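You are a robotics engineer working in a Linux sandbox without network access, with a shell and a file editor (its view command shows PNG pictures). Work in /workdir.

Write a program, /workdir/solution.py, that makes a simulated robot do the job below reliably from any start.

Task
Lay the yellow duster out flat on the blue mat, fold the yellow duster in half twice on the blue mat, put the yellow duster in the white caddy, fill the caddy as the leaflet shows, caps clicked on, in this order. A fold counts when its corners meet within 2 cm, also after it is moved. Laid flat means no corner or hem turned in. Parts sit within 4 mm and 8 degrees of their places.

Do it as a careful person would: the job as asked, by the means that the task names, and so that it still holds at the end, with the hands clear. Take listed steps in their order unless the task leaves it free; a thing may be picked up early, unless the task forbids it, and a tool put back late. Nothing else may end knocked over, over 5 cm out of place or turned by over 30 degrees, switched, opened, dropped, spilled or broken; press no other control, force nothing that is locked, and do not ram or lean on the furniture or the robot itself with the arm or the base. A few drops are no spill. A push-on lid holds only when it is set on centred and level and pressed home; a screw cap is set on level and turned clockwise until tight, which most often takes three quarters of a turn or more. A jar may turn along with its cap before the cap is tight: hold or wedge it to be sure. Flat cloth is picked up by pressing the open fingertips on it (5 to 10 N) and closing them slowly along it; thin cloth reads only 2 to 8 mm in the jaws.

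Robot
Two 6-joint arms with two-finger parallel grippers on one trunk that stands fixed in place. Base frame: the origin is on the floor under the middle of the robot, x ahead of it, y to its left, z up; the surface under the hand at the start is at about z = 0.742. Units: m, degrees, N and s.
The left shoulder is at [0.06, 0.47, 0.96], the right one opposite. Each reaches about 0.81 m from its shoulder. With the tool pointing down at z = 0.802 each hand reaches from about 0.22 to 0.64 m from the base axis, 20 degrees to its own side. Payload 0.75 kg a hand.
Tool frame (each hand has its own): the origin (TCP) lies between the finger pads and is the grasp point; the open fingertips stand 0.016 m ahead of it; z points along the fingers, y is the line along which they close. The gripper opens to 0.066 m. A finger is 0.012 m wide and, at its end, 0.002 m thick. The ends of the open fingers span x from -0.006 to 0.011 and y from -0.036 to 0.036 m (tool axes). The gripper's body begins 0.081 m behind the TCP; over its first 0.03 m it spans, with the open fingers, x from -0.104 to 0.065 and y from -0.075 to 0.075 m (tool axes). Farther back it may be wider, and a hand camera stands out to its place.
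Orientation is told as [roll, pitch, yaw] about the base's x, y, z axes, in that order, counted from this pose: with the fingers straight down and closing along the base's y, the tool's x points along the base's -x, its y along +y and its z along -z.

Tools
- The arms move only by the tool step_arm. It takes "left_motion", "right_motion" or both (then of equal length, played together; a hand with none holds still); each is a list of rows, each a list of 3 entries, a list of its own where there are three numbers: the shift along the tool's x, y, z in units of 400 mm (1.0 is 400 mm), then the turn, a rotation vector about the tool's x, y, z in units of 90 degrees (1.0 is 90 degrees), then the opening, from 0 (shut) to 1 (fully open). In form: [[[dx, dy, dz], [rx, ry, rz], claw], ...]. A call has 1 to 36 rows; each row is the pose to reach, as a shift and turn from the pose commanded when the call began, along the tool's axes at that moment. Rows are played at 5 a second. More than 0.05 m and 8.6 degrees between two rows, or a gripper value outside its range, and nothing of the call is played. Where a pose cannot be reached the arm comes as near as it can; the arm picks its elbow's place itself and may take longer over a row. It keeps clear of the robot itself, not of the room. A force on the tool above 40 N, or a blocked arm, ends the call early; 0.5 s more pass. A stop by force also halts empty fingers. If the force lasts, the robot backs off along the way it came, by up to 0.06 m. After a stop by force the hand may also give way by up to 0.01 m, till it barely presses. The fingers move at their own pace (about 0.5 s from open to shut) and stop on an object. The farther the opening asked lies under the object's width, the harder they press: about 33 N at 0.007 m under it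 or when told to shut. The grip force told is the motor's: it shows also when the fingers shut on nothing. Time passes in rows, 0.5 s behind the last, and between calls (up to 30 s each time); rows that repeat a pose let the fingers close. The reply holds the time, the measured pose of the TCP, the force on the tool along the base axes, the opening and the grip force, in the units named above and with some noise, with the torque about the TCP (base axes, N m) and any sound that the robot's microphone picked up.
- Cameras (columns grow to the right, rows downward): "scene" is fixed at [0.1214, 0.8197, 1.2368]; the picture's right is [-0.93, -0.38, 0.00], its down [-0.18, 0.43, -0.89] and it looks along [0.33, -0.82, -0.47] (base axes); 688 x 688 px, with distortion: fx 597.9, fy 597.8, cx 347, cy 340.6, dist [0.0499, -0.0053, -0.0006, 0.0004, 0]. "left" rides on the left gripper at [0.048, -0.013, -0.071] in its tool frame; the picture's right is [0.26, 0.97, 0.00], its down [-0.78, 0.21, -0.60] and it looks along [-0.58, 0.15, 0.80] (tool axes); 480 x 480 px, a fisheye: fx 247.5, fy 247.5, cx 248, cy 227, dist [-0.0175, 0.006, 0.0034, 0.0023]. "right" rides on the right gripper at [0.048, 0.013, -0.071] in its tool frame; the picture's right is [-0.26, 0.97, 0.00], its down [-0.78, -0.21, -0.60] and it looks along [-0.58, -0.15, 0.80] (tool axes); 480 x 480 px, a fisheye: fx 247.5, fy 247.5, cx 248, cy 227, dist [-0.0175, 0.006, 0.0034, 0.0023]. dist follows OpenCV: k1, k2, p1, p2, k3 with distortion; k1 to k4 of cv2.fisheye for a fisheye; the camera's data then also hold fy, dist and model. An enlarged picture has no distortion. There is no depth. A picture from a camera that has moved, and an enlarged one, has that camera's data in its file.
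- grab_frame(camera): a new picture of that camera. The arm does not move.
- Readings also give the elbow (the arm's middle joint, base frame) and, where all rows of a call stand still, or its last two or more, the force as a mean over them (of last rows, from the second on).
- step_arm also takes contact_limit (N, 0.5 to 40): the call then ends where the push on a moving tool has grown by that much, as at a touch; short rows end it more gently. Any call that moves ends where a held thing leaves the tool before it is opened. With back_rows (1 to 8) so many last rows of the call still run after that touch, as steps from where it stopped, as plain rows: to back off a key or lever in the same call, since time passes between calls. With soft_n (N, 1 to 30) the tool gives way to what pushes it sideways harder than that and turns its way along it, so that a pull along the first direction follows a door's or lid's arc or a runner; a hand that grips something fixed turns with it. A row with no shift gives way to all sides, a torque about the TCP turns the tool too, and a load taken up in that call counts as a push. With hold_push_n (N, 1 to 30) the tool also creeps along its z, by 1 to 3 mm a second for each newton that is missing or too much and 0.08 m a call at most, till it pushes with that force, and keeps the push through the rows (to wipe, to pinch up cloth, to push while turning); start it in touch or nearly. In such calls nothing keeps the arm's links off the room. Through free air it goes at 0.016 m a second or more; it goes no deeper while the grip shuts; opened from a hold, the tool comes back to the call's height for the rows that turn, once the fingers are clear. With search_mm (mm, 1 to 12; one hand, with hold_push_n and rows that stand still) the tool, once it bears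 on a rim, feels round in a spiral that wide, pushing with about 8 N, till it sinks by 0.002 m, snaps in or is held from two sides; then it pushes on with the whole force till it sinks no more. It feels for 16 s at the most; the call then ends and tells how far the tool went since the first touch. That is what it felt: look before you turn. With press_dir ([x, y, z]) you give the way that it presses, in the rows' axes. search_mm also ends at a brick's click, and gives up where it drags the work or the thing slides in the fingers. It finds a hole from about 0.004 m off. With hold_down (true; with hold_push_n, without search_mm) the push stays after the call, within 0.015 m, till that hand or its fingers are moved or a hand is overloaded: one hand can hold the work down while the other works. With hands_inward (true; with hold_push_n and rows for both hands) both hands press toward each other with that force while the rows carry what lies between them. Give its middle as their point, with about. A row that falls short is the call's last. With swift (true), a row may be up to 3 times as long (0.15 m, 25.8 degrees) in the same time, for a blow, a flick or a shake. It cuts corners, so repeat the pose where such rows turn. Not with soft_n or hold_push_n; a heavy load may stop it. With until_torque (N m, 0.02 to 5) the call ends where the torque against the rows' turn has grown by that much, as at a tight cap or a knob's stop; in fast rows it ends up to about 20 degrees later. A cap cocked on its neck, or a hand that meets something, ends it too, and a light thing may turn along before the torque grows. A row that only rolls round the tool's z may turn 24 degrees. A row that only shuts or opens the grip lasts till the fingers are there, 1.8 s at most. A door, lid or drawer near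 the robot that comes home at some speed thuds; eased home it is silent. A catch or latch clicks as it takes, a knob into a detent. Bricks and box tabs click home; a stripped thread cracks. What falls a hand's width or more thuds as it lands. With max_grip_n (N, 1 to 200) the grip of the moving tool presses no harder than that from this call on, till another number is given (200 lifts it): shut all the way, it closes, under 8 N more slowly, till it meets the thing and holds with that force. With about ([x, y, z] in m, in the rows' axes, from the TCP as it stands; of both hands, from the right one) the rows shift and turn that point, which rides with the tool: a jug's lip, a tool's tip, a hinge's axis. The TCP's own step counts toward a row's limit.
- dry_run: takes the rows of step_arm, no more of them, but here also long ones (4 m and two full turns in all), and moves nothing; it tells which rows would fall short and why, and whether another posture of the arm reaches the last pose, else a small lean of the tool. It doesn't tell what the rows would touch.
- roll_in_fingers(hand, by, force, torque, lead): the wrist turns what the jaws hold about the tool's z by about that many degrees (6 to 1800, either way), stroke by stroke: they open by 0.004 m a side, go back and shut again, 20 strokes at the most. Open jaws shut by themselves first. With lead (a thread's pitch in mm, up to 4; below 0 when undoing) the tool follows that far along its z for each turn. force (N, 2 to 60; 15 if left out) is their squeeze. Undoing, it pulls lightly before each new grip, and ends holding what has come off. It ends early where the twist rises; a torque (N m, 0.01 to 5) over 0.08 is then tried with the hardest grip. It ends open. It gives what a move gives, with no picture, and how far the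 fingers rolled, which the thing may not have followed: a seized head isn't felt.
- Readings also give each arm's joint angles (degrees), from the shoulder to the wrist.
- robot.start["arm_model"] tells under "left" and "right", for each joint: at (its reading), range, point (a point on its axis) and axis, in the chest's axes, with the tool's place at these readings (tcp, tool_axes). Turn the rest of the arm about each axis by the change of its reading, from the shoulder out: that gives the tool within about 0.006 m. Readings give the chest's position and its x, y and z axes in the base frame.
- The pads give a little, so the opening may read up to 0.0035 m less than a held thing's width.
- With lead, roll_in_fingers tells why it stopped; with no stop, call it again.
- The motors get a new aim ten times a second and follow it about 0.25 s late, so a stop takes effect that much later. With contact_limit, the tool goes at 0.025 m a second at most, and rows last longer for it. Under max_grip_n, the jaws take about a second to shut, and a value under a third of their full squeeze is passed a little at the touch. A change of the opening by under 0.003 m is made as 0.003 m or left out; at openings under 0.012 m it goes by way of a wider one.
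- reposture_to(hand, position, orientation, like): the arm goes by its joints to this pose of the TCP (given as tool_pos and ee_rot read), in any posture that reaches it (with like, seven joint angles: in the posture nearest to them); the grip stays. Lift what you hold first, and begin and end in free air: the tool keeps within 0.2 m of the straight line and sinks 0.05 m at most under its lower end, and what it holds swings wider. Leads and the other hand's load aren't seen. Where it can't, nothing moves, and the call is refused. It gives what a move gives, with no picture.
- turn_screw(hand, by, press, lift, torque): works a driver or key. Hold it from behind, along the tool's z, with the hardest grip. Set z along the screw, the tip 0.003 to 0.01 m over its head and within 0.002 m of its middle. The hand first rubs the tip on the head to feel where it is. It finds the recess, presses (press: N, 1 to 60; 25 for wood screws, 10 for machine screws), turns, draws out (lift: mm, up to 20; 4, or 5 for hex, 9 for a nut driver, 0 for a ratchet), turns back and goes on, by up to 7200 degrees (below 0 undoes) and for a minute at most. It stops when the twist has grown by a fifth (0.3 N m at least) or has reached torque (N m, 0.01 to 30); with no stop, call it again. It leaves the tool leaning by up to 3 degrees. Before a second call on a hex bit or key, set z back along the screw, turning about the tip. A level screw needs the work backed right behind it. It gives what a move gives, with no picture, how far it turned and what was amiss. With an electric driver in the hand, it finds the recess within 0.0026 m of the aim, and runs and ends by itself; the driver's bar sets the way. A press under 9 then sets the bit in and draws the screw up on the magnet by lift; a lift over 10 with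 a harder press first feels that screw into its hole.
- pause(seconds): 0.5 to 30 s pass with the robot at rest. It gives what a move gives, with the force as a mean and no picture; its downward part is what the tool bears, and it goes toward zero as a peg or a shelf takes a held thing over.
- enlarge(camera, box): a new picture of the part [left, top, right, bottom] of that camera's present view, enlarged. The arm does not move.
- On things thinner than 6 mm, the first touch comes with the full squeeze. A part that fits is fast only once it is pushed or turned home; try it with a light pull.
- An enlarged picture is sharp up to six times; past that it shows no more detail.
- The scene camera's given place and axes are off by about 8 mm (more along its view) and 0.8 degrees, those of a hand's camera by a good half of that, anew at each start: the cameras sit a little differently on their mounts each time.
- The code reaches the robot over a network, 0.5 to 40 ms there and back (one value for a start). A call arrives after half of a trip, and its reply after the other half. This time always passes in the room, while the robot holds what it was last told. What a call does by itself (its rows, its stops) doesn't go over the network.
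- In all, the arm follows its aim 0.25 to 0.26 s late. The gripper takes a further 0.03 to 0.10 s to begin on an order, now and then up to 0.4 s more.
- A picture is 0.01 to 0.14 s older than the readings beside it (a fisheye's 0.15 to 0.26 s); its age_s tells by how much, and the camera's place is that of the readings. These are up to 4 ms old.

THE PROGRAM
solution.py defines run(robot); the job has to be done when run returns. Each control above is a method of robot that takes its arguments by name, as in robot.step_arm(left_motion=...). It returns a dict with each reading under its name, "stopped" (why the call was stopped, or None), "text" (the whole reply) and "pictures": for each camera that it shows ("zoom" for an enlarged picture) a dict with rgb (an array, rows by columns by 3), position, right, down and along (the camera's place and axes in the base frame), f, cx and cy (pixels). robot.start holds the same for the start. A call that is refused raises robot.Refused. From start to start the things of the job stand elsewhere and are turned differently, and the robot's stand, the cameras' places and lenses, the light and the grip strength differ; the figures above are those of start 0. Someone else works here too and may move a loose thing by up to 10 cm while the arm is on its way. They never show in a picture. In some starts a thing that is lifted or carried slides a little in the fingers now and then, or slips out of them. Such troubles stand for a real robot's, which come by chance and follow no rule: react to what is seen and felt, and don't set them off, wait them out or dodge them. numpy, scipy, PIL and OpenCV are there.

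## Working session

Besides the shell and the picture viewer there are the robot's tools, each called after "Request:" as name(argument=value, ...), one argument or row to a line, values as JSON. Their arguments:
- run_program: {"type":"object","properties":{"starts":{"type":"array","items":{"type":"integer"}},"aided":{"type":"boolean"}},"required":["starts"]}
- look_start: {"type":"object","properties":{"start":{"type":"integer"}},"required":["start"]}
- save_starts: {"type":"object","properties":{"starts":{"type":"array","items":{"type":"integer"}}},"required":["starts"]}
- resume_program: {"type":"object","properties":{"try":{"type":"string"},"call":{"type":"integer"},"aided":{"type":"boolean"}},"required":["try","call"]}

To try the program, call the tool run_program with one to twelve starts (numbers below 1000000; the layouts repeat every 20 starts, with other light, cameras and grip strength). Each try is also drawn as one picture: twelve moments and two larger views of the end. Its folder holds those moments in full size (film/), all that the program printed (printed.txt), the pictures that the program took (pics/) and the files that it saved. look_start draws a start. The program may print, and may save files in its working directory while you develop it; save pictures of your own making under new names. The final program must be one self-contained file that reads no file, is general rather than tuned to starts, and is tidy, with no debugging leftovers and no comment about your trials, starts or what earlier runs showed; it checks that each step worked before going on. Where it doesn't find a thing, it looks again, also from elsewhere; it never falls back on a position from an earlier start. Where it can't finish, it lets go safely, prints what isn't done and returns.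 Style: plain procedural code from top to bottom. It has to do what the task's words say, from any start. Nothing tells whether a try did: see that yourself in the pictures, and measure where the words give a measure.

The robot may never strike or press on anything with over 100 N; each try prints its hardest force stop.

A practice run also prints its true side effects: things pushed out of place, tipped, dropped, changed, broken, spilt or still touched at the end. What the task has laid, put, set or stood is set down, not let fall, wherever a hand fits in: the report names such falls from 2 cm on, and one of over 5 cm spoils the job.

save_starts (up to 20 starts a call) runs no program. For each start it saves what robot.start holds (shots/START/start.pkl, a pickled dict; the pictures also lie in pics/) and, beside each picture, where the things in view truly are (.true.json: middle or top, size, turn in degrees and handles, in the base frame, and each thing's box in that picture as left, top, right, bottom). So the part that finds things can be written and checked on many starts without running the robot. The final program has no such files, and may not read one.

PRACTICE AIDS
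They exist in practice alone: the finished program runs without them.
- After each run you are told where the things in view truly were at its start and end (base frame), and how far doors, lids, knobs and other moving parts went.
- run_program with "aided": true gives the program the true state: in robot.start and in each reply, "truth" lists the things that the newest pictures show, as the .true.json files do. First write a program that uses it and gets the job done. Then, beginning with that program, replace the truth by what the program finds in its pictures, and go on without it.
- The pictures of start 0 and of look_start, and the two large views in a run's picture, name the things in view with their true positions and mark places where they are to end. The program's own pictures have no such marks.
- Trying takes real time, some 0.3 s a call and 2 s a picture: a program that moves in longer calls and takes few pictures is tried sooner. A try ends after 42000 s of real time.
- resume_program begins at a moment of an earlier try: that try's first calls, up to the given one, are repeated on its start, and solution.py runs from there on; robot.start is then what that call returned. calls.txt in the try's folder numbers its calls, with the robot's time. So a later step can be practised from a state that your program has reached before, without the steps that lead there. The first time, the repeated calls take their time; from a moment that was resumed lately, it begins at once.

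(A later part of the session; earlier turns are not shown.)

```bash
cd /workdir && cat dev/old_twist.txt | cut -c1-220; for r in 022 023 024 025 026; do echo == $r; grep -vE "^\[.*(wall|CHECK)" runs/${r}_*/dbg.txt | cut -c1-200 | tail -14; done
```

```text
# ---------------------------------------------------------------- folding the duster and putting it away


def by_nearness(corners):
    """Near left, near right, far left and far right corner."""
    turns = [np.roll(corners, -i, 0) for i in range(4)]
    near_left, near_right, far_right, far_left = max(turns, key=lambda c: unit(c[2] + c[3] - c[0] - c[1])[0])
    return {"left": near_left, "right": near_right}, {"left": far_left, "right": far_right}


def near_corner_poses(cloth, inset, wider=0.0, least=0):
    near, far = by_nearness(cloth["corners"])
    inward = {h: unit(unit(far[h] - near[h]) + unit(near[OTHER[h]] - near[h])) for h in HANDS}
    found = pair_poses({h: [(cost + max(0, least - lean_of(goal[1])[1]) / 10, goal) for cost, goal in corner_options(h, near[h], inward[h], inset, 3, None, wider)] for h in HANDS})
    return found and found[1]


def first_fold(cloth):
    """Lift the duster by the middles of its sides, so that it falls in half, and lay it down lengthwise."""
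    near, far = by_nearness(cloth["corners"])
    middles = {h: (near[h] + far[h]) / 2 for h in HANDS}
    across = unit(middles["left"] - middles["right"])
    outer = "right" if S["mat"][0] < 0.54 or S["mat"][1] < 0.05 else "left"
    side, S["ridge"] = SIDE[outer], outer
    found = pair_poses({h: pinch_options(h, middles[h] - SIDE[h] * 0.013 * across, angle_of(across), V['mid'], 20, side * 90) for h in HANDS})
    if not found or not pinch(found[1]):
        return False
    x = S["mat"][0] - MAT_HALF[0] + 0.015 + SIDE_LENGTH / 2
    end = np.array([x, S["mat"][1] + np.clip(side * 0.085 - S["mat"][1], 0.025 - MAT_HALF[1], MAT_HALF[1] - 0.025)])
    start = end - [max(0, x - 0.48), side * 0.19]
    span = held_span()
    hang_up(start, 0.17, 90 - side * 90)
    tcloth('hang')  #DBG
    lay_down(start, end, 0.17, span)
    return True


def lean_of(R):
    """A tool's heading, tilt and twist, as facing takes them."""
    tilt = np.degrees(np.arccos(np.clip(-R[2, 2], -1, 1)))
    heading = angle_of(R[:, 2]) if tilt > 1 else yaw_of(R)
    return np.array([heading, tilt, wrap(yaw_of(R) - heading)])


def second_fold(cloth):
    """Carry the strip's near end in an arc onto its far end, the wrists turning it over on the way."""
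    near, far = by_nearness(cloth["corners"])
    goals = near_corner_poses(cloth, V['inset2'], V['wider2'], V['tilt0'])
    dbg('poses', *[lean_of(g[1]).round() for g in (goals or {}).values()])  #DBG
    if not goals or not pinch(goals):
        return False
    tcloth('lifted')  #DBG
    ways = {}
    for hand in HANDS:
        start, first = grip_of(hand)[0], lean_of(S["aim"][hand][1])
        along, inset = unit(far[hand] - near[hand]), start - near[hand]
        end = far[hand] + inset - (2 * (inset @ along) + V['short']) * along - [0, SIDE[hand] * V['slack2'] / 2]
        for heading in range(V['h1'], 30, -5):
            last = np.array([-SIDE[hand] * heading, V['tilt1'], SIDE[hand] * V['twist']])
            if reachable(hand, *tips_at(end, MAT_Z + V['low'], facing(*last), 0)[:2], 0.008):
                break
        dbg(hand, first.round(), last, start, end)  #DBG
        rise = 0.42 * norm(end - start)
        ways[hand] = [tips_at(start + t * (end - start), MAT_Z + max(h * rise, V['low']), facing(*(first + turn * (last - first))), 0.0)
                      for t, h, turn in ((0.12, 0.42, 0.1), (0.22, 0.66, 0.25), (0.35, 0.88, 0.45), (0.5, 1, 0.65), (0.68, 0.88, 0.85), (0.88, 0.6, 1), (1, 0, 1))]
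    dbg('gap', way_gap(ways))  #DBG
    move({h: way[:1] for h, way in ways.items()}, step=0.03, hold=1); [look(h) for h in HANDS]; tcloth('up')  #DBG
    move({h: way[1:4] for h, way in ways.items()}, step=0.03)
    look('scene', box_round(cloth['centre'], 0.12, 0.9)); tcloth('mid')  #DBG
    move({h: way[4:] for h, way in ways.items()}, step=0.025)
    settle(HANDS, 0.002, 1)
    dbg('folded', *[(width(h), grip_of(h)[0].round(3), (miss(h) * 1000).round(1)) for h in HANDS])  #DBG
    look('scene', box_round(end, 0.09, 0.8)); tcloth('held'); [look(h, box_round(grip_of(h)[0], 0.04)) for h in HANDS]  #DBG
    set_jaws({h: 0.025 for h in HANDS})
    move({h: (S["aim"][h][0] - 0.05 * S["aim"][h][1][:, 2],) for h in HANDS}, step=0.02)
    return True


def put_away(cloth, stack):
    """Take the folded duster up by its four corners and lay it in the tray."""
    corners, centre = cloth["corners"], cloth["centre"]
    travel({"left": rest_pose("left")})
    at = corners[norm(corners - stack).argmin()]
    options = corner_options("right", at, unit(centre - at), V['inset3'], 3, None, JAW - 2 * V['inset3'] + 0.004)
    dbg('poses', *[(round(np.degrees(np.arccos(-g[1][2, 2]))), round(yaw_of(g[1]))) for _, g in options[:1]])  #DBG
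    if not options or not pinch({"right": options[0][1]}):
        return False
    tcloth('lifted')  #DBG
    here, yaw = grip_of("right")
    turn = wrap(S["caddy"][2] + 45 - angle_of(at - centre), 90)
    out, tray = direction(angle_of(at - centre) + turn), caddy_point([0, 0])
    start, end = tray - (norm(at - centre) + 0.003) * out, tray + norm(here - centre) * out
    length = norm(end - start)
    carry({"right": [(here + 0.4 * (centre - here), 0.5 * length, yaw), (centre, length + 0.06, yaw), (start, length + 0.06, yaw + turn)]}, hold=2)
    tcloth('over'); look('scene', box_round(start, 0.15, 1.0))  #DBG
    carry({"right": [(start + t * (end - start), max(0.03, h * length), yaw + turn) for t, h in ((0, 1.08), (0.15, 0.85), (0.6, 0.42), (1, 0))]}, step=0.025)
    let_go(["right"])
    return True
== 022
[131 194s] [[0.357, -0.124], [0.666, -0.131], [0.674, 0.026], [0.349, 0.029]]
[131 194s] poses [-44.  30.   0.] [46. 27.  0.]
[135 203s] pinched 4.2 ('l', 12.0, 0.0014, 17.4) ('r', 13.2, 0.0035, 17.1)
[136 205s] lifted ('l', 0.0014, 16.8) ('r', 0.0035, 17.0)
[136 205s] lifted open 0.47 top 0.788 [[0.659, 0.023, 0.743], [0.349, 0.0, 0.744], [0.363, 0.011, 0.783], [0.66, 0.023, 0.749]]
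[136 205s] left [-44.  30.   0.] [-40  48 170] [0.3643 0.0143] [0.6434 0.0086]
[136 205s] right [46. 27.  0.] [  75   48 -170] [ 0.3716 -0.1094] [ 0.6368 -0.1121]
[136 205s] gap 0.04232694607892674
[138 208s] mid open 0.28 top 0.878 [[0.659, 0.023, 0.743], [0.472, -0.089, 0.747], [0.498, 0.021, 0.866], [0.66, 0.023, 0.749]]
[140 212s] folded (0.0018, array([0.643, 0.009]), array([ 4.3,  6.3, -0.2])) (0.0035, array([ 0.637, -0.112]), array([ 3.1, -6.2, -0.9]))
[141 212s] held open 0.23 top 0.8 [[0.659, 0.023, 0.743], [0.546, -0.08, 0.783], [0.629, 0.016, 0.772], [0.66, 0.023, 0.749]]
[150 225s] F2 True [176.0, 186.0, 36.0, 5.0, 36.0, 176.0]
[150 225s]  open 0.27 top 0.778 [[0.659, 0.023, 0.743], [0.531, -0.096, 0.762], [0.688, 0.001, 0.743], [0.66, 0.023, 0.748]]
== 023
[131 194s] [[0.357, -0.124], [0.667, -0.131], [0.673, 0.026], [0.348, 0.028]]
[131 194s] poses [-44.  30.   0.] [46. 27.  0.]
[135 203s] pinched 4.1 ('l', 7.5, 0.0028, 17.3) ('r', 12.4, 0.0077, 19.2)
[136 204s] lifted ('l', 0.0028, 18.3) ('r', 0.0077, 19.4)
[136 204s] lifted open 0.44 top 0.797 [[0.647, 0.026, 0.743], [0.364, 0.007, 0.766], [0.363, 0.008, 0.795], [0.646, 0.03, 0.749]]
[136 204s] left [-44.  30.   0.] [-50  46 170] [0.3693 0.008 ] [0.6271 0.0045]
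[136 204s] right [46. 27.  0.] [  75   46 -170] [ 0.3772 -0.1036] [ 0.6223 -0.1068]
[136 204s] gap 0.030225301130463407
[139 206s] up open 0.41 top 0.812 [[0.646, 0.026, 0.743], [0.393, 0.006, 0.784], [0.394, 0.012, 0.812], [0.645, 0.029, 0.749]]
[141 210s] mid open 0.3 top 0.874 [[0.646, 0.026, 0.743], [0.489, -0.006, 0.855], [0.484, 0.02, 0.87], [0.645, 0.029, 0.749]]
[143 213s] folded (0.0028, array([0.627, 0.004]), array([6.3, 7.1, 1.4])) (0.0032, array([ 0.622, -0.107]), array([ 1.8, -5.7, -2.9]))
[144 213s] held open 0.23 top 0.808 [[0.646, 0.026, 0.743], [0.621, -0.002, 0.778], [0.606, 0.02, 0.783], [0.645, 0.029, 0.749]]
[153 222s] F2 True [51.0, 53.0, 41.0, 5.0, 37.0, 51.0]
[153 222s]  open 0.26 top 0.783 [[0.646, 0.026, 0.743], [0.643, -0.005, 0.783], [0.677, 0.005, 0.743], [0.645, 0.03, 0.746]]
== 024
[131 194s] [[0.357, -0.124], [0.667, -0.131], [0.673, 0.026], [0.348, 0.028]]
[133 197s] edge [0.5108 0.0335] [0.5108 0.027 ]
[133 197s]  open 0.5 top 0.763 [[0.659, 0.025, 0.743], [0.343, 0.019, 0.745], [0.351, 0.03, 0.744], [0.669, 0.025, 0.748]]
[136 202s] dragged [-0.0023 -0.0184 -0.0049]
[138 204s] edge [0.5108 0.028 ]
[138 204s]  open 0.5 top 0.763 [[0.659, 0.024, 0.743], [0.343, 0.019, 0.744], [0.361, 0.034, 0.743], [0.663, 0.024, 0.757]]
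[138 204s] poses (27, -90) (27, 90)
[142 213s] pinched 3.3 ('l', 10.6, 0.0, 25.4) ('r', 5.5, 0.0088, 16.2)
[146 219s] pinched 3.1 ('l', 11.9, 0.0, 20.7)
[146 219s] lifted ('l', 0.0, 20.7) ('r', 0.0088, 15.9)
[153 224s] F2 False [315.0, 16.0, 305.0, 7.0, 301.0, 319.0]
[153 224s]  open 0.48 top 0.763 [[0.659, 0.024, 0.743], [0.344, 0.015, 0.744], [0.358, 0.022, 0.745], [0.663, 0.022, 0.749]]
== 025
[131 194s] [[0.357, -0.124], [0.667, -0.131], [0.673, 0.026], [0.348, 0.028]]
[131 194s] push -89.6325465351662 -0.737277336810124
[133 197s] edge [0.5107 0.0345] [0.5108 0.027 ]
[133 197s]  open 0.5 top 0.763 [[0.659, 0.025, 0.743], [0.343, 0.019, 0.745], [0.351, 0.03, 0.744], [0.669, 0.025, 0.748]]
[136 202s] dragged [-0.0032 -0.0019 -0.0032]
[138 204s] edge [0.5108 0.0295]
[138 204s]  open 0.5 top 0.768 [[0.659, 0.024, 0.743], [0.343, 0.019, 0.744], [0.363, 0.032, 0.743], [0.661, 0.025, 0.751]]
[138 204s] poses (25, -90) (27, 90)
[141 211s] pinched 2.3 ('l', 7.6, 0.0056, 21.5) ('r', 6.9, 0.0, 19.7)
[145 214s] STOP stopped in row 2 (right hand): the held thing left the tool; the commanded pose is now the measured one
[145 217s] pinched 2.5 ('r', 10.5, 0.0, 21.1)
[145 217s] lifted ('l', 0.0024, 16.0) ('r', 0.0, 21.1)
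[154 224s] F2 False [277.0, 4.0, 285.0, 5.0, 280.0, 282.0]
[154 224s]  open 0.46 top 0.77 [[0.654, 0.028, 0.743], [0.377, 0.033, 0.743], [0.374, 0.036, 0.744], [0.659, 0.028, 0.744]]
== 026
[145 216s] both open 0.42 top 0.811 [[0.637, 0.028, 0.743], [0.377, 0.026, 0.744], [0.382, 0.03, 0.744], [0.642, 0.024, 0.748]]
[145 216s] lean 30 1 0.022
[147 220s] hang open 0.1 top 0.925 [[0.612, 0.025, 0.767], [0.608, 0.033, 0.77], [0.583, 0.024, 0.774], [0.629, 0.011, 0.766]]
[147 220s] lean 30 1 0.026
[149 223s] down open 0.24 top 0.773 [[0.508, 0.03, 0.744], [0.506, 0.033, 0.743], [0.5, 0.026, 0.743], [0.514, 0.017, 0.757]]
[156 228s] F2 True [3.0, 9.0, 20.0, 18.0, 9.0, 21.0]
[156 228s]  open 0.26 top 0.77 [[0.508, 0.031, 0.744], [0.506, 0.033, 0.743], [0.501, 0.026, 0.743], [0.515, 0.018, 0.754]]
[157 230s] poses (20, 49)
[160 238s] pinched 3.7 ('r', 9.0, 0.0063, 16.6)
[161 240s] lifted ('r', 0.0059, 16.6)
[161 240s] lifted open 0.21 top 0.795 [[0.508, 0.026, 0.768], [0.508, 0.025, 0.761], [0.499, 0.021, 0.766], [0.508, 0.025, 0.767]]
[162 244s] over open 0.12 top 1.027 [[0.448, -0.444, 0.998], [0.447, -0.447, 0.991], [0.439, -0.449, 0.997], [0.448, -0.446, 0.997]]
[168 252s] CADDY [6.0, 13.0, 27.0, 16.0, 16.0, 18.0]
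[168 252s]  open 0.24 top 0.778 [[0.592, -0.306, 0.749], [0.587, -0.308, 0.747], [0.578, -0.309, 0.757], [0.603, -0.317, 0.749]]
```

```bash
cd /workdir && cat src/b_kin.py src/f_clear.py src/d_camera.py
```

```text
# ---------------------------------------------------------------- geometry and kinematics

DOWN = np.diag([-1.0, 1.0, -1.0])
FLANGE = np.array([[0.0, 0.0, 1.0], [0.0, 1.0, 0.0], [-1.0, 0.0, 0.0]])
SOFTNESS = np.radians([0, 0.15, 0.165, 0, 0.5, 0])      # how far the joints that bear weight give to a newton metre
ARM_SPAN = 0.592                         # farthest shoulder-to-wrist distance that is used


def rotvec(v):
    return cv2.Rodrigues(np.asarray(v, float))[0]


def rotlog(R):
    return Rotation.from_matrix(R).as_rotvec()


def turn_z(deg):
    return rotvec([0, 0, np.radians(deg)])


def unit(v):
    v = np.asarray(v, float)
    return v / (np.linalg.norm(v, axis=-1, keepdims=True) + 1e-12)


def norm(v):
    return np.linalg.norm(v, axis=-1)


def wrap(deg, period=360):
    return (deg + period / 2) % period - period / 2


def angle_of(v):
    return np.degrees(np.arctan2(v[1], v[0]))


def direction(deg):
    return np.array([np.cos(np.radians(deg)), np.sin(np.radians(deg))])


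def at_height(xy, z):
    return np.array([xy[0], xy[1], z])


def facing(heading, tilt=0.0, twist=0.0):
    """Tool axes with the fingers leaning by tilt toward heading; without twist they close level, across it."""
    return turn_z(heading) @ rotvec([0, -np.radians(tilt), 0]) @ turn_z(twist) @ DOWN


def bearing(hand, p):
    return angle_of(np.asarray(p)[:2] - S["shoulder"][hand][:2])


def forward(hand, q):
    """TCP, tool axes and the joints' axes and points for six joint angles (radians)."""
    s = -SIDE[hand]
    shoulder = S["shoulder"][hand]
    R1 = rotvec([0, 0, s * q[0]])
    R2 = R1 @ rotvec([0, q[1], 0])
    R3 = R2 @ rotvec([0, q[2] - np.pi / 2, 0])
    R5 = R3 @ rotvec([s * q[3], 0, 0]) @ rotvec([0, q[4], 0])
    elbow = shoulder + R2 @ [0.06, 0, 0.3]
    wrist = elbow + 0.3 * R3[:, 0]
    R = R5 @ rotvec([s * q[5], 0, 0]) @ FLANGE
    return wrist + 0.2 * R[:, 2], R, (R1[:, 1], R5[:, 1], elbow, wrist)


def inverse(hand, p, R, near=None):
    """Joint angles (radians) for a tool pose, in the wrist posture nearest to near."""
    s = -SIDE[hand]
    w = p - 0.2 * R[:, 2] - S["shoulder"][hand]
    yaw, out, d = np.arctan2(w[1], w[0]), np.hypot(w[0], w[1]), norm(w)
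    upper, lower, crank = np.hypot(0.06, 0.3), 0.3, np.arctan2(0.06, 0.3)
    at_shoulder = np.arccos(np.clip((upper ** 2 + d ** 2 - lower ** 2) / (2 * upper * d), -1, 1))
    at_elbow = np.arccos(np.clip((upper ** 2 + lower ** 2 - d ** 2) / (2 * upper * lower), -1, 1))
    q2, q3 = np.arctan2(out, w[2]) - at_shoulder - crank, np.pi - at_elbow + crank
    M = (rotvec([0, 0, yaw]) @ rotvec([0, q2 + q3 - np.pi / 2, 0])).T @ R @ FLANGE.T
    roll, pitch = np.arctan2(M[1, 0], -M[2, 0]), np.arccos(np.clip(M[0, 0], -1, 1))
    twist = np.arctan2(M[0, 1], M[0, 2])
    both = wrap(np.array([[s * yaw, q2, q3, s * roll, pitch, s * twist],
                          [s * yaw, q2, q3, s * roll + np.pi, -pitch, s * twist + np.pi]]), 2 * np.pi)
    return both[np.argmin(np.abs(both[:, 3] - (0 if near is None else near[3])))]


def reachable(hand, p, R, margin=0.0):
    d = norm(p - 0.2 * R[:, 2] - S["shoulder"][hand])
    q = np.degrees(inverse(hand, p, R))
    return (0.16 < d < ARM_SPAN - margin and q[1] - np.degrees(S["offset"][hand][1]) < 69 - 200 * margin
            and 8 < q[4] < 120 and abs(q[5]) < 165 and abs(q[3]) < 80)


def least_tilt(hand, points, heading, most=45, margin=0.012, least=0):
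    """The smallest lean toward heading with which the hand reaches all the points, or None."""
    for tilt in np.arange(least, most + 0.1, 2.5):
        if all(reachable(hand, p, facing(heading, tilt), margin) for p in points):
            return tilt
    return None


def pressed(hand, goal, force):
    """The pose to aim at so that the soft arm bears straight down on goal with a force."""
    q = inverse(hand, *goal[:2])
    p, _, (hinge, wrist_hinge, elbow, wrist) = forward(hand, q)
    for joint, axis, point in ((1, hinge, S["shoulder"][hand]), (2, hinge, elbow), (4, wrist_hinge, wrist)):
        q[joint] -= force * SOFTNESS[joint] * np.cross(axis, p - point)[2]
    return (*forward(hand, q)[:2], goal[2])


def sag(hand, q):
    """How far gravity pulls each joint off its command (radians)."""
    p, R, (hinge, wrist_hinge, elbow, wrist) = forward(hand, q)
    shoulder = S["shoulder"][hand]
    loads = [(7.8, (shoulder + elbow) / 2), (6.9, (elbow + wrist) / 2), (8.8, wrist + 0.07 * R[:, 2] - 0.01 * R[:, 0])]

    def torque(axis, point, first):
        return sum(w * (axis[1] * (c - point)[0] - axis[0] * (c - point)[1]) for w, c in loads[first:])

    return SOFTNESS * [0, torque(hinge, shoulder, 0), torque(hinge, elbow, 1), 0, torque(wrist_hinge, wrist, 2), 0]


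def hand_balls(p, R, opening):
    """Balls (x, y, z, radius) that fill out a hand."""
    half = opening / 2
    local = np.array([[0.002, half + 0.003, 0.008, 0.009], [0.002, half + 0.009, -0.012, 0.014], [0.0, half + 0.016, -0.036, 0.021],
                      [0.0, half + 0.018, -0.064, 0.024], [0.0, 0.05, -0.10, 0.032]])
    local = np.vstack([local, local * [1, -1, 1, 1],
                       [[0.05, 0, -0.082, 0.026], [0, 0, -0.105, 0.04], [0, 0, -0.15, 0.04], [0, 0, -0.2, 0.04],
                        [-0.05, 0, -0.135, 0.025], [-0.088, 0, -0.122, 0.036]]])
    return np.c_[p + local[:, :3] @ R.T, local[:, 3]]


def finger_points(p, R, opening):
    """Points along the edges of the slim ends of the two fingers."""
    tip = np.array([[0.008, 0, 0.016], [0.008, 0.003, 0.016], [-0.004, 0, 0.016], [-0.004, 0.003, 0.016]])
    knee = np.array([[0.012, 0, -0.014], [0.012, 0.023, -0.014], [-0.015, 0, -0.014], [-0.015, 0.012, -0.014]])
    finger = np.linspace(tip, knee, 6).reshape(-1, 3) + [0, opening / 2, 0]
    return p + np.vstack([finger, finger * [1, -1, 1]]) @ R.T


def fine_balls(p, R, opening):
    """Like hand_balls, with the ends of the fingers traced closely."""
    points, balls = finger_points(p, R, opening), hand_balls(p, R, opening)
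    return np.vstack([np.c_[points, np.zeros(len(points))], balls[balls[:, 3] > 0.02]])


def arm_balls(hand, p, R, opening):
    elbow, wrist = forward(hand, inverse(hand, p, R))[2][2:]
    return np.vstack([hand_balls(p, R, opening), np.c_[np.linspace(elbow, wrist, 7), np.full(7, 0.04)]])


def gap(balls, others):
    """The least distance between two sets of balls."""
    if not len(others):
        return 1.0
    return (norm(balls[:, None, :3] - others[None, :, :3]) - balls[:, None, 3] - others[None, :, 3]).min()


def arms_gap(left, right):
    return gap(arm_balls("left", *left), arm_balls("right", *right))




# ---------------------------------------------------------------- keeping clear

# The parts are round. Their shapes as (height, radius), and their colours with the heights between which these show (mm).
SHAPES = {"bottle": [(0, 15.7), (20, 15.7), (60, 15.7), (74, 15.7), (75, 15), (75, 10), (88, 10), (92, 7), (92, 6), (101, 6)],
          "tube": [(0, 12.7), (22, 12.7), (58, 12.7), (71, 12.7), (72, 12), (72, 9.6), (78.5, 9.6), (82, 8.3)],
          "brush": [(0, 8.6), (25, 8.6), (45, 8.6), (45, 7.5), (56, 7.5), (76, 10.7), (86, 7)],
          "blower": [(0, 20.7), (25, 20.7), (25, 15), (38, 20.8), (48, 21.9), (56, 21.3), (70, 17), (78, 11), (83, 4.5), (115, 1.7)],
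          "bottle cap": [(0, 13.3), (29.4, 13.3), (30, 12.7)],
          "tube cap": [(0, 13.3), (14.6, 13.3), (15.2, 12.7)]}
COLOURS = {"bottle": ("teal", (0, 20), (60, 75)), "tube": ("orange", (0, 22), (58, 82)), "brush": ("red", (0, 45)),
           "blower": ("red", (25, 83)), "bottle cap": ("teal", (0, 30)), "tube cap": ("orange", (0, 16))}
PARTS = {name: (max(r for _, r in shape) / 1000, shape[-1][0] / 1000) for name, shape in SHAPES.items()}      # radius and height


def part_balls(name, place):
    radius, height = PARTS[name]
    return np.array([[*(place[0] + z * place[1]), radius + 0.002] for z in np.arange(height - 0.6 * radius, 0, -radius)])


def fixed_balls():
    """Balls along the edge of the robot's own platform, and over the face of the leaflet behind the mat."""
    x, y = S["mat"][0] + MAT_HALF[0], S["mat"][1]
    return np.array([[0.13, across, 0.80, 0.045] for across in np.arange(-0.6, 0.61, 0.04)]
                    + [[x + 0.045 + 0.55 * z, y + across, TABLE_Z + z, 0.025] for across in np.arange(-0.16, 0.161, 0.04) for z in np.arange(0, 0.2, 0.035)])


def obstacles():
    """Balls that fill out what is fixed, the parts and the caddy's walls."""
    balls = [fixed_balls()] + [part_balls(name, place) for name, place in S["parts"].items()]
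    if "caddy" in S:
        rim = caddy_point([[-0.102, 0.102], [0.165, 0.102], [0.165, -0.102], [-0.102, -0.102], [-0.102, 0.102]])
        balls.append([[p[0], p[1], 0.759, 0.012] for a, b in zip(rim, rim[1:]) for p in np.linspace(a, b, 16)])
    return np.vstack(balls)


def caddy_point(local):
    """From the caddy's own plan, whose origin is the middle of the tray, to the base frame."""
    return S["caddy"][:2] + np.asarray(local, float) @ turn_z(S["caddy"][2])[:2, :2].T


def room_gap(goal):
    return gap(hand_balls(*goal), obstacles())


def way_gap(ways):
    """The least gap between the two arms as they follow equally long lists of waypoints from where they are."""
    ways = {hand: [S["aim"][hand]] + ways.get(hand, []) for hand in HANDS}
    legs = max(len(way) for way in ways.values()) - 1
    ways = {hand: way + [way[-1]] * (legs + 1 - len(way)) for hand, way in ways.items()}
    return min(arms_gap(*[blend(ways[hand][i], ways[hand][i + 1], t) for hand in HANDS])
               for i in range(legs) for t in (0.2, 0.4, 0.6, 0.8, 1.0))


def raised(goal, by):
    return goal[0] + by * UP, goal[1], goal[2]


def pulled_in(hand, p, R, margin=0.01):
    """The nearest point to p, toward the shoulder, that the hand reaches with these axes."""
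    for _ in range(60):
        if norm(p - 0.2 * R[:, 2] - S["shoulder"][hand]) < ARM_SPAN - margin:
            break
        p = p - 0.005 * at_height(direction(bearing(hand, p)), 0)
    return p


def glide(hand, start, end):
    """Waypoints from one pose to another along which the joints move evenly, so that the wrist never straightens and flips."""
    a, b = inverse(hand, *start[:2]), inverse(hand, *end[:2])
    points = []
    for t in (0.25, 0.5, 0.75):
        straight = blend(start, end, t)
        p, R = forward(hand, a + t * (b - a))[:2]
        points.append(straight if reachable(hand, *straight[:2]) else (at_height(p, max(p[2], straight[0][2])), R, straight[2]))
    return points + [end]


def travel(goals, hold=0):
    """Take hands to a pose, or a list of them, by way of a height that clears the table's things, and clear of each other."""
    def way(hand, back):
        rest = goals[hand] if isinstance(goals[hand], list) else [goals[hand]]
        points = []
        for p, R, opening in (S["aim"][hand], rest[0]):
            p = at_height(p, max(p[2], 0.895)) - back * at_height(direction(bearing(hand, p)), 0)
            while inverse(hand, p, R)[4] < np.radians(10) and p[2] < 1.1:
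                p = p + 0.01 * UP
            points.append((pulled_in(hand, p, R, 0), R, opening))
        return points[:1] + glide(hand, *points) + rest

    for attempt in range(2):
        for hand in S["adrift"] & set(goals):
            move({hand: way(hand, 0)[0]})
            find_track(hand)
        for back in (0.0, 0.06, 0.12, 0.18):
            ways = {hand: way(hand, back) for hand in goals}
            if way_gap(ways) > 0.012:
                break
        if not move(ways, hold=hold):
            return
# ---------------------------------------------------------------- cameras


def camera_axes(picture):
    u, _, v = np.linalg.svd(np.array([picture["right"], picture["down"], picture["along"]]).T)
    return u @ v


def place_view(view):
    """Give a view the true place and axes of its camera."""
    name = view["camera"]
    if name == "scene":
        view["p"] = view["position"] + S["scene_fix"][:3]
        view["R"] = rotvec(S["scene_fix"][3:]) @ camera_axes(view)
    else:
        view["tool"] = forward(name, view["q"] + S["offset"][name])[:2]
        p, R = mount_pose(name, S["mount"][name])
        view["p"], view["R"] = view["tool"][0] + view["tool"][1] @ p, view["tool"][1] @ R
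    return view


def mount_pose(hand, fix):
    p, R = S["mount_read"][hand]
    return p + fix[:3], rotvec(fix[3:]) @ R


def look(camera, around=None):
    """A new picture with its camera's true pose; with points given, the part that shows them, enlarged."""
    side = size = S["lens"][camera]["rgb"].shape[0]
    if around is not None:
        pixels = np.clip(project(place_view(dict(S["lens"][camera], camera=camera, q=S["joints"].get(camera))), around), 0, size)
        side = np.clip(np.ptp(pixels, axis=0).max(), size / 6, size)
    if side < 0.75 * size:
        corner = np.clip((pixels.min(0) + pixels.max(0) - side) / 2, 0, size - side)
        picture = S["robot"].enlarge(camera=camera, box=[int(b) for b in np.r_[corner, corner + side]])["pictures"]["zoom"]
    else:
        picture = S["robot"].grab_frame(camera=camera)["pictures"][camera]
    view = dict(picture, camera=camera, hands=[(*pose(hand), width(hand)) for hand in HANDS])
    if camera != "scene":
        p, R = S["mount_read"][camera]
        tool_axes = camera_axes(view) @ R.T
        view["q"] = inverse(camera, view["position"] - tool_axes @ p, tool_axes, S["joints"][camera])
    return place_view(view)


def camera_rays(view, pixels):
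    """Unit rays in the camera's own axes."""
    d = (np.asarray(pixels, float).reshape(-1, 2) - [view["cx"], view["cy"]]) / [view["f"], view.get("fy", view["f"])]
    if view.get("model") == "fisheye":
        k, r = view["dist"], np.maximum(norm(d), 1e-9)
        t = r
        for _ in range(8):
            t = r / (1 + t ** 2 * (k[0] + t ** 2 * (k[1] + t ** 2 * (k[2] + t ** 2 * k[3]))))
        return np.c_[d * (np.sin(t) / r)[:, None], np.cos(t)]
    if "dist" in view and len(d):
        d = cv2.undistortPoints(d[:, None], np.eye(3), np.asarray(view["dist"], float))[:, 0]
    return unit(np.c_[d, np.ones(len(d))])


def camera_pixels(view, X):
    """Pixels of points given in the camera's own axes."""
    if view.get("model") == "fisheye":
        k, r = view["dist"], np.maximum(np.hypot(X[..., 0], X[..., 1]), 1e-9)
        t = np.minimum(np.arctan2(r, X[..., 2]), 1.5)
        s = t * (1 + t ** 2 * (k[0] + t ** 2 * (k[1] + t ** 2 * (k[2] + t ** 2 * k[3])))) / r
        x, y = X[..., 0] * s, X[..., 1] * s
    else:
        depth = np.maximum(X[..., 2], 1e-3)
        x, y = np.clip(X[..., 0] / depth, -2, 2), np.clip(X[..., 1] / depth, -2, 2)
        if "dist" in view:
            k, r2 = view["dist"], x * x + y * y
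            s = 1 + r2 * (k[0] + r2 * (k[1] + r2 * k[4]))
            x, y = x * s + 2 * k[2] * x * y + k[3] * (r2 + 2 * x * x), y * s + k[2] * (r2 + 2 * y * y) + 2 * k[3] * x * y
    return np.stack([x * view["f"] + view["cx"], y * view.get("fy", view["f"]) + view["cy"]], -1)


def project(view, points):
    return camera_pixels(view, (np.asarray(points, float) - view["p"]) @ view["R"])


def rays(view, pixels):
    return camera_rays(view, pixels) @ view["R"].T


def on_plane(view, pixels, z):
    d = rays(view, pixels)
    return view["p"] + d * ((z - view["p"][2]) / np.minimum(d[:, 2], -1e-3))[:, None]


def sample(image, pixels, outside=0):
    """Values of an image at an (n, m, 2) array of pixels."""
    pixels = pixels.astype(np.float32)
    return cv2.remap(image, pixels[..., 0], pixels[..., 1], cv2.INTER_LINEAR, borderValue=(outside,) * 3)


def hsv(view):
    """Hue in degrees, saturation from 0 to 1 and value, with the table white-balanced to grey 160."""
    if "hsv" not in view:
        rgb = cv2.GaussianBlur(view["rgb"].astype(np.float32), (0, 0), 0.8) * np.float32(S["gain"].get(view["camera"], 1))
        view["hsv"] = cv2.split(cv2.cvtColor(rgb, cv2.COLOR_RGB2HSV))
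    return view["hsv"]


def finger_mask(view):
    """Where a picture shows fingers."""
    mask = np.zeros(view["rgb"].shape[:2], np.uint8)
    for tool in view["hands"]:
        for finger in np.split(finger_points(*tool), 2):
            if (((finger - view["p"]) @ view["R"])[:, 2] > 0.01).all():
                cv2.fillConvexPoly(mask, cv2.convexHull(np.clip(project(view, finger), -2000, 2000).astype(np.int32)), 1)
    return mask > 0


def disc(radius):
    return cv2.getStructuringElement(cv2.MORPH_ELLIPSE, (2 * radius + 1, 2 * radius + 1))


def tidy(mask, radius=1):
    return cv2.morphologyEx(mask.astype(np.uint8), cv2.MORPH_OPEN, disc(radius)) > 0


def grow(mask, radius):
    return cv2.dilate(mask.astype(np.uint8), disc(radius)) > 0


def mat_mask(view):
    h, s, v = hsv(view)
    return tidy((h > 196) & (h < 244) & (s > 0.27) & (v > 45))


def balance_white(views):
    """Take each camera's colour cast from the grey table round the mat."""
    greys = {}
    for view in views:
        mat, (h, s, v) = mat_mask(view), hsv(view)
        if mat.sum() > 1000:
            ring = grow(mat, 8) & ~grow(mat, 3) & (s < 0.25) & (v > np.median(v[mat]))
            greys.setdefault(view["camera"], []).append(view["rgb"][ring])
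    for camera, pixels in greys.items():
        if len(np.vstack(pixels)) > 200:
            S["gain"][camera] = 160 / np.median(np.vstack(pixels), axis=0)
    for view in views:
        del view["hsv"]
```

```bash
cd /workdir && cat dev/old_shovel.txt | cut -c1-240; for r in 018 019 020 021; do echo == $r; grep -vE "^\[.*(wall|CHECK)" runs/${r}_*/dbg.txt | cut -c1-200 | tail -11; done; ls runs/021*
```

```text
# ---------------------------------------------------------------- folding the duster and putting it away


def by_nearness(corners):
    """Near left, near right, far left and far right corner."""
    turns = [np.roll(corners, -i, 0) for i in range(4)]
    near_left, near_right, far_right, far_left = max(turns, key=lambda c: unit(c[2] + c[3] - c[0] - c[1])[0])
    return {"left": near_left, "right": near_right}, {"left": far_left, "right": far_right}


def near_corner_poses(cloth, inset, wider=0.0):
    near, far = by_nearness(cloth["corners"])
    inward = {h: unit(unit(far[h] - near[h]) + unit(near[OTHER[h]] - near[h])) for h in HANDS}
    found = pair_poses({h: corner_options(h, near[h], inward[h], inset, 3, None, wider) for h in HANDS})
    return found and found[1]


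def first_fold(cloth):
    """Lift the duster by the middles of its sides, so that it falls in half, and lay it down lengthwise."""
    near, far = by_nearness(cloth["corners"])
    middles = {h: (near[h] + far[h]) / 2 for h in HANDS}
    across = unit(middles["left"] - middles["right"])
    outer = "right" if S["mat"][0] < 0.54 or S["mat"][1] < 0.05 else "left"
    side, S["ridge"] = SIDE[outer], outer
    found = pair_poses({h: pinch_options(h, middles[h] - SIDE[h] * 0.013 * across, angle_of(across), V['mid'], 20, side * 90) for h in HANDS})
    if not found or not pinch(found[1]):
        return False
    x = S["mat"][0] - MAT_HALF[0] + 0.015 + SIDE_LENGTH / 2
    end = np.array([x, S["mat"][1] + np.clip(side * 0.085 - S["mat"][1], 0.025 - MAT_HALF[1], MAT_HALF[1] - 0.025)])
    start = end - [max(0, x - 0.48), side * 0.19]
    span = held_span()
    hang_up(start, 0.17, 90 - side * 90)
    tcloth('hang')  #DBG
    lay_down(start, end, 0.17, span)
    return True


def hem_at(hand, near, out):
    """Where the duster ends, on the line through a point, as a hand that hovers there sees it."""
    view = look(hand, box_round(near, 0.035))
    line = near + np.arange(0.03, -0.03, -0.0005)[:, None] * out
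    seen = sample(cloth_mask(view).astype(np.float32), project(view, np.c_[line, np.full(len(line), MAT_Z + 0.001)])[None])[0]
    return line[np.argmax(seen > 0.5)]


def second_fold(cloth):
    """Lift the strip by its middle, so that it falls in half, and lay it down toward the robot."""
    near, far = by_nearness(cloth["corners"])
    closed, loose = S["ridge"], OTHER[S["ridge"]]
    middles = {h: (near[h] + far[h]) / 2 for h in HANDS}
    out = unit(middles[loose] - middles[closed])
    hem = middles[loose] + out * ((cloth["outline"][np.abs(cross(cloth["outline"] - middles[loose], out)) < 0.012] - middles[loose]) @ out).max()
    dbg('hem', hem, middles[loose])  #DBG
    found = pair_poses({closed: pinch_options(closed, middles[closed] + V['c_in'] * out, angle_of(out), V['c_open'], 20),
                        loose: pinch_options(loose, hem - (V['m_open'] / 2 - V['outside']) * out, angle_of(out) + 90, V['m_open'], V['strict'], None, V['roll'] * out)})
    dbg('poses', *[(round(np.degrees(np.arccos(-g[1][2, 2]))), round(yaw_of(g[1]))) for g in found[1].values()])  #DBG
    if not pinch(found[1], [closed, loose]):
        return False
    span = held_span() - V['slack2']
    middle = (grip_of("left")[0] + grip_of("right")[0]) / 2
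    end = np.array([max(S["mat"][0] - MAT_HALF[0] + 0.028, 0.32), cloth["centre"][1]])
    start = end + [V['drag'], 0]
    carry(line_ways([(middle, 0.11, 90, span, 0), ((middle + start) / 2, 0.165, 90, span, 0), (start, 0.165, 90, span, 0)]), step=0.025, hold=2)
    look('scene', box_round(start, 0.12, 0.95)); tcloth('hang')  #DBG
    carry(line_ways([(start + t * (end - start), h, 90, span, 0) for t, h in ((0.04, 0.135), (0.3, 0.105))]), step=0.025, hold=1)  #DBG
    look('scene', box_round(start, 0.12, 0.95)); tcloth('touch')  #DBG
    carry(line_ways([(start + t * (end - start), h, 90, span, 0) for t, h in ((0.55, 0.06), (0.75, 0.03), (1, 0.022))]), step=0.025, hold=1)
    look('scene', box_round(end + [0.07, 0], 0.12, 0.85)); tcloth('down')  #DBG
    let_go(HANDS)
    return True


def put_away(cloth, stack):
    """Take the folded duster up by its four corners and lay it in the tray."""
    corners, centre = cloth["corners"], cloth["centre"]
    travel({"left": rest_pose("left")})
    at = corners[norm(corners - stack).argmin()]
    options = corner_options("right", at, unit(centre - at), V['inset3'], 3, None, JAW - 2 * V['inset3'] + 0.004)
    dbg('poses', *[(round(np.degrees(np.arccos(-g[1][2, 2]))), round(yaw_of(g[1]))) for _, g in options[:1]])  #DBG
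    if not options or not pinch({"right": options[0][1]}):
        return False
    tcloth('lifted')  #DBG
    here, yaw = grip_of("right")
    turn = wrap(S["caddy"][2] + 45 - angle_of(at - centre), 90)
    out, tray = direction(angle_of(at - centre) + turn), caddy_point([0, 0])
    start, end = tray - (norm(at - centre) + 0.003) * out, tray + norm(here - centre) * out
    length = norm(end - start)
    carry({"right": [(here + 0.4 * (centre - here), 0.5 * length, yaw), (centre, length + 0.06, yaw), (start, length + 0.06, yaw + turn)]}, hold=2)
    tcloth('over'); look('scene', box_round(start, 0.15, 1.0))  #DBG
    carry({"right": [(start + t * (end - start), max(0.03, h * length), yaw + turn) for t, h in ((0, 1.08), (0.15, 0.85), (0.6, 0.42), (1, 0))]}, step=0.025)
    let_go(["right"])
    return True
== 018
[131 194s] [[0.357, -0.124], [0.667, -0.131], [0.673, 0.026], [0.348, 0.028]]
[131 194s] hem [0.5107 0.0345] [0.5108 0.027 ]
[131 194s] poses (28, 1) (24, 90)
[135 206s] pinched 5.7 ('l', 8.9, 0.0024, 17.1) ('r', 7.9, 0.0, 7.2)
[135 206s] lifted ('l', 0.0024, 17.1) ('r', 0.0, 7.2)
[142 211s] F2 False [301.0, 11.0, 294.0, 6.0, 293.0, 302.0]
[142 211s]  open 0.47 top 0.766 [[0.654, 0.025, 0.743], [0.353, 0.025, 0.744], [0.361, 0.033, 0.745], [0.655, 0.023, 0.749]]
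== 019
[131 194s] [[0.357, -0.124], [0.667, -0.131], [0.673, 0.026], [0.348, 0.028]]
[131 194s] hem [0.5107 0.0345] [0.5108 0.027 ]
[131 194s] poses (28, 1) (24, 90)
[135 204s] pinched 3.8 ('l', 10.3, 0.0049, 17.0)
[137 208s] pinched 2.9 ('r', 7.5, 0.0, 25.8)
[140 216s] pinched 5.7 ('r', 5.1, 0.0, 2.6)
[140 216s] lifted ('l', 0.0049, 17.3) ('r', 0.0, 2.6)
[147 222s] F2 False [300.0, 22.0, 297.0, 10.0, 289.0, 309.0]
[147 222s]  open 0.47 top 0.76 [[0.652, 0.028, 0.743], [0.352, 0.025, 0.744], [0.364, 0.044, 0.743], [0.661, 0.03, 0.748]]
== 020
[135 202s] pinched 2.3 ('r', 9.3, 0.0073, 21.9)
[138 208s] pinched 3.0 ('l', 5.2, 0.0049, 29.0)
[139 209s] lifted ('l', 0.0056, 18.6) ('r', 0.0073, 21.2)
[140 209s] both open 0.44 top 0.782 [[0.645, 0.028, 0.743], [0.345, 0.012, 0.744], [0.353, 0.016, 0.746], [0.652, 0.025, 0.747]]
[143 210s] both open 0.42 top 0.81 [[0.631, 0.032, 0.743], [0.352, 0.014, 0.743], [0.361, 0.018, 0.747], [0.638, 0.03, 0.744]]
[143 210s] lean 30 1 0.025
[145 213s] hang open 0.15 top 0.939 [[0.576, 0.055, 0.831], [0.52, 0.031, 0.773], [0.484, 0.038, 0.796], [0.594, 0.055, 0.824]]
[145 213s] lean 30 1 0.034
[146 215s] laid 0.0 (0.0056, [3.4, 4.4, -0.3]) (0.0073, [1.9, -2.1, 1.1])
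[153 220s] F2 True [38.0, 41.0, 86.0, 10.0, 79.0, 46.0]
[153 220s]  open 0.27 top 0.769 [[0.501, 0.043, 0.743], [0.463, 0.039, 0.743], [0.424, 0.026, 0.743], [0.509, 0.037, 0.743]]
== 021
[134 202s] pinched 3.0 ('r', 6.3, 0.0024, 17.3)
[137 208s] pinched 3.0 ('l', 7.2, 0.0101, 15.5)
[138 209s] lifted ('l', 0.0091, 17.2) ('r', 0.0024, 17.3)
[138 209s] lean 30 1 0.025
[140 213s] hang open 0.14 top 0.926 [[0.58, -0.037, 0.743], [0.532, -0.085, 0.743], [0.581, 0.026, 0.771], [0.641, 0.014, 0.757]]
[140 213s] lean 30 1 0.037
[142 215s] touch open 0.22 top 0.854 [[0.581, -0.037, 0.743], [0.532, -0.086, 0.744], [0.561, 0.032, 0.743], [0.634, 0.019, 0.743]]
[142 215s] lean 30 1 0.034
[144 217s] down open 0.31 top 0.774 [[0.559, -0.068, 0.757], [0.527, -0.09, 0.743], [0.46, 0.059, 0.743], [0.512, 0.032, 0.743]]
[151 222s] F2 True [42.0, 163.0, 58.0, 112.0, 162.0, 123.0]
[151 222s]  open 0.32 top 0.771 [[0.56, -0.068, 0.756], [0.527, -0.09, 0.743], [0.461, 0.059, 0.743], [0.512, 0.032, 0.743]]
calls.txt
ck_f2.pkl
cloth_0131.pkl
cloth_0151.pkl
dbg.txt
film.png
log.pkl
printed.txt
snap_0131.png
snap_0151.png
solution.py
```

```bash
cd /workdir && cat > dev/an20.py <<'E'
import pickle,glob,numpy as np
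for d in sorted(glob.glob('/workdir/runs/035_*')):
    log,st=pickle.load(open(d+'/log.pkl','rb'))
    for i,e in enumerate(log):
        if e.get('stopped') and 'held' in e['stopped']:
            h='left' if 'left hand' in e['stopped'] else 'right'
            def f(x):
                m=x['kw'].get(h+'_motion'); 
                return '%s%s w%.1f f%.0f z%.0f'%(len(m) if m else '-','s' if m and m[-1][2]==0 else 'o',x[h+'_grip_width']*1000,x[h+'_grip_force'],(x[h+'_tool_pos'][2]-.742)*1000)
            print(d[-4:],e['n'],h[0],e['stopped'][11:17],' | '.join(f(x) for x in log[i-2:i+3] if h+'_grip_width' in x))
E
python3 dev/an20.py; ls runs/035_start4317; grep -n "" runs/035_start4317/calls.txt | sed -n '82,96p' | cut -c1-150; grep CHECK runs/035_*/dbg.txt | grep flat
```

```text
4108 111 l row 3  4o w31.0 f0 z21 | 2s w0.0 f9 z21 | 3s w0.0 f9 z41 | 1o w32.0 f0 z41 | 1o w32.0 f0 z27
4122 91 r row 3  4o w36.4 f0 z24 | 2s w0.0 f4 z24 | 3s w0.0 f4 z43 | 1o w36.0 f0 z44 | 1o w36.0 f0 z30
4122 155 l row 3  4o w44.1 f0 z21 | 2s w0.0 f4 z21 | 3s w0.0 f4 z42 | 1o w44.4 f0 z42 | 1o w44.4 f0 z27
4144 169 l row 3  4o w31.5 f0 z17 | 2s w0.0 f24 z17 | 3s w0.0 f24 z38 | 1o w32.0 f0 z38 | 1o w32.0 f0 z25
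4144 188 l row 3  4o w30.2 f3 z18 | 2s w0.0 f3 z18 | 3s w0.0 f1 z37 | 1o w32.0 f0 z37 | 1o w32.0 f0 z24
4161 71 r row 3  4o w35.6 f0 z16 | 2s w0.0 f8 z17 | 3s w0.0 f9 z35 | 1o w36.1 f0 z35 | 1o w36.1 f0 z21
4161 88 r row 3  4o w38.9 f1 z17 | 2s w0.0 f15 z16 | 3s w0.0 f14 z36 | 1o w40.0 f0 z36 | 1o w40.0 f0 z24
4161 199 r row 3  4o w40.5 f0 z14 | 2s w0.0 f17 z15 | 3s w0.0 f17 z33 | 1o w40.0 f0 z34 | 1o w40.0 f0 z19
4183 99 l row 3  4o w31.5 f0 z17 | 2s w0.0 f12 z17 | 3s w0.0 f12 z35 | 1o w32.0 f0 z35 | 1o w32.0 f0 z30
4183 130 r row 4  4o w33.4 f0 z19 | 2s w0.0 f15 z19 | 4s w0.0 f15 z56 | 1o w34.0 f0 z57 | 3o w34.0 f0 z23
4206 86 r row 3  4o w35.8 f0 z24 | 2s w0.0 f19 z24 | 3s w0.0 f19 z42 | 1o w36.0 f0 z42 | 1o w36.0 f0 z28
4206 95 r row 8  18s w1.7 f24 z343 | 4s w1.7 f24 z343 | 18s w0.0 f19 z344 | -o w0.0 f19 z344 | -o w0.0 f19 z344
4206 108 r row 3  4o w39.5 f0 z20 | 2s w0.0 f15 z19 | 3s w0.0 f15 z36 | 1o w40.0 f0 z36 | 1o w40.0 f0 z27
4206 185 l row 3  4o w43.0 f2 z20 | 2s w0.0 f15 z20 | 3s w0.0 f15 z38 | 1o w44.4 f0 z38 | 1o w44.4 f0 z26
4206 244 r row 3  4o w33.7 f0 z19 | 2s w0.0 f16 z19 | 3s w0.0 f15 z38 | 1o w34.0 f0 z38 | 1o w34.0 f0 z26
4238 114 r row 3  4o w40.3 f0 z20 | 2s w0.0 f2 z20 | 3s w0.0 f0 z45 | 1o w39.9 f0 z45 | 1o w39.9 f0 z25
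4273 109 l row 3  4o w30.6 f3 z19 | 2s w0.3 f3 z19 | 3s w0.0 f0 z39 | 1o w32.1 f0 z39 | 1o w32.1 f0 z26
4273 128 l row 3  4o w30.3 f0 z19 | 2s w0.0 f1 z19 | 3s w0.0 f0 z37 | 1o w32.1 f0 z37 | 1o w32.1 f0 z27
4317 88 r row 3  4o w31.7 f0 z18 | 2s w0.0 f13 z18 | 3s w0.0 f13 z38 | 1o w32.0 f0 z38 | 1o w32.0 f0 z26
calls.txt
ck_f1.pkl
ck_f2.pkl
ck_flat.pkl
ck_tray.pkl
cloth_0042.pkl
cloth_0054.pkl
cloth_0071.pkl
cloth_0084.pkl
cloth_0114.pkl
cloth_0131.pkl
cloth_0147.pkl
dbg.txt
film.png
log.pkl
printed.txt
snap_0042.png
snap_0054.png
snap_0071.png
snap_0084.png
snap_0114.png
snap_0131.png
snap_0147.png
solution.py
82:82 123.2 s step_arm
83:83 123.2 s enlarge
84:84 123.2 s enlarge
85:85 129.1 s step_arm
86:86 130.4 s step_arm
87:87 136.1 s step_arm
88:88 137.7 s step_arm
89:89 138.6 s step_arm
90:90 139.3 s step_arm
91:91 140.1 s step_arm
92:92 141.4 s step_arm
93:93 144.0 s step_arm
94:94 145.6 s step_arm
95:95 150.6 s step_arm
96:96 153.3 s step_arm
runs/035_start4087/dbg.txt:[136 214s] CHECKPOINT flat 136
runs/035_start4108/dbg.txt:[106 174s] CHECKPOINT flat 106
runs/035_start4122/dbg.txt:[150 238s] CHECKPOINT flat 150
runs/035_start4144/dbg.txt:[165 264s] CHECKPOINT flat 165
runs/035_start4161/dbg.txt:[171 263s] CHECKPOINT flat 171
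runs/035_start4183/dbg.txt:[94 148s] CHECKPOINT flat 94
runs/035_start4206/dbg.txt:[217 355s] CHECKPOINT flat 217
runs/035_start4240/dbg.txt:[121 193s] CHECKPOINT flat 121
runs/035_start4273/dbg.txt:[104 160s] CHECKPOINT flat 104
runs/035_start4285/dbg.txt:[108 176s] CHECKPOINT flat 108
runs/035_start4317/dbg.txt:[84 123s] CHECKPOINT flat 84
```

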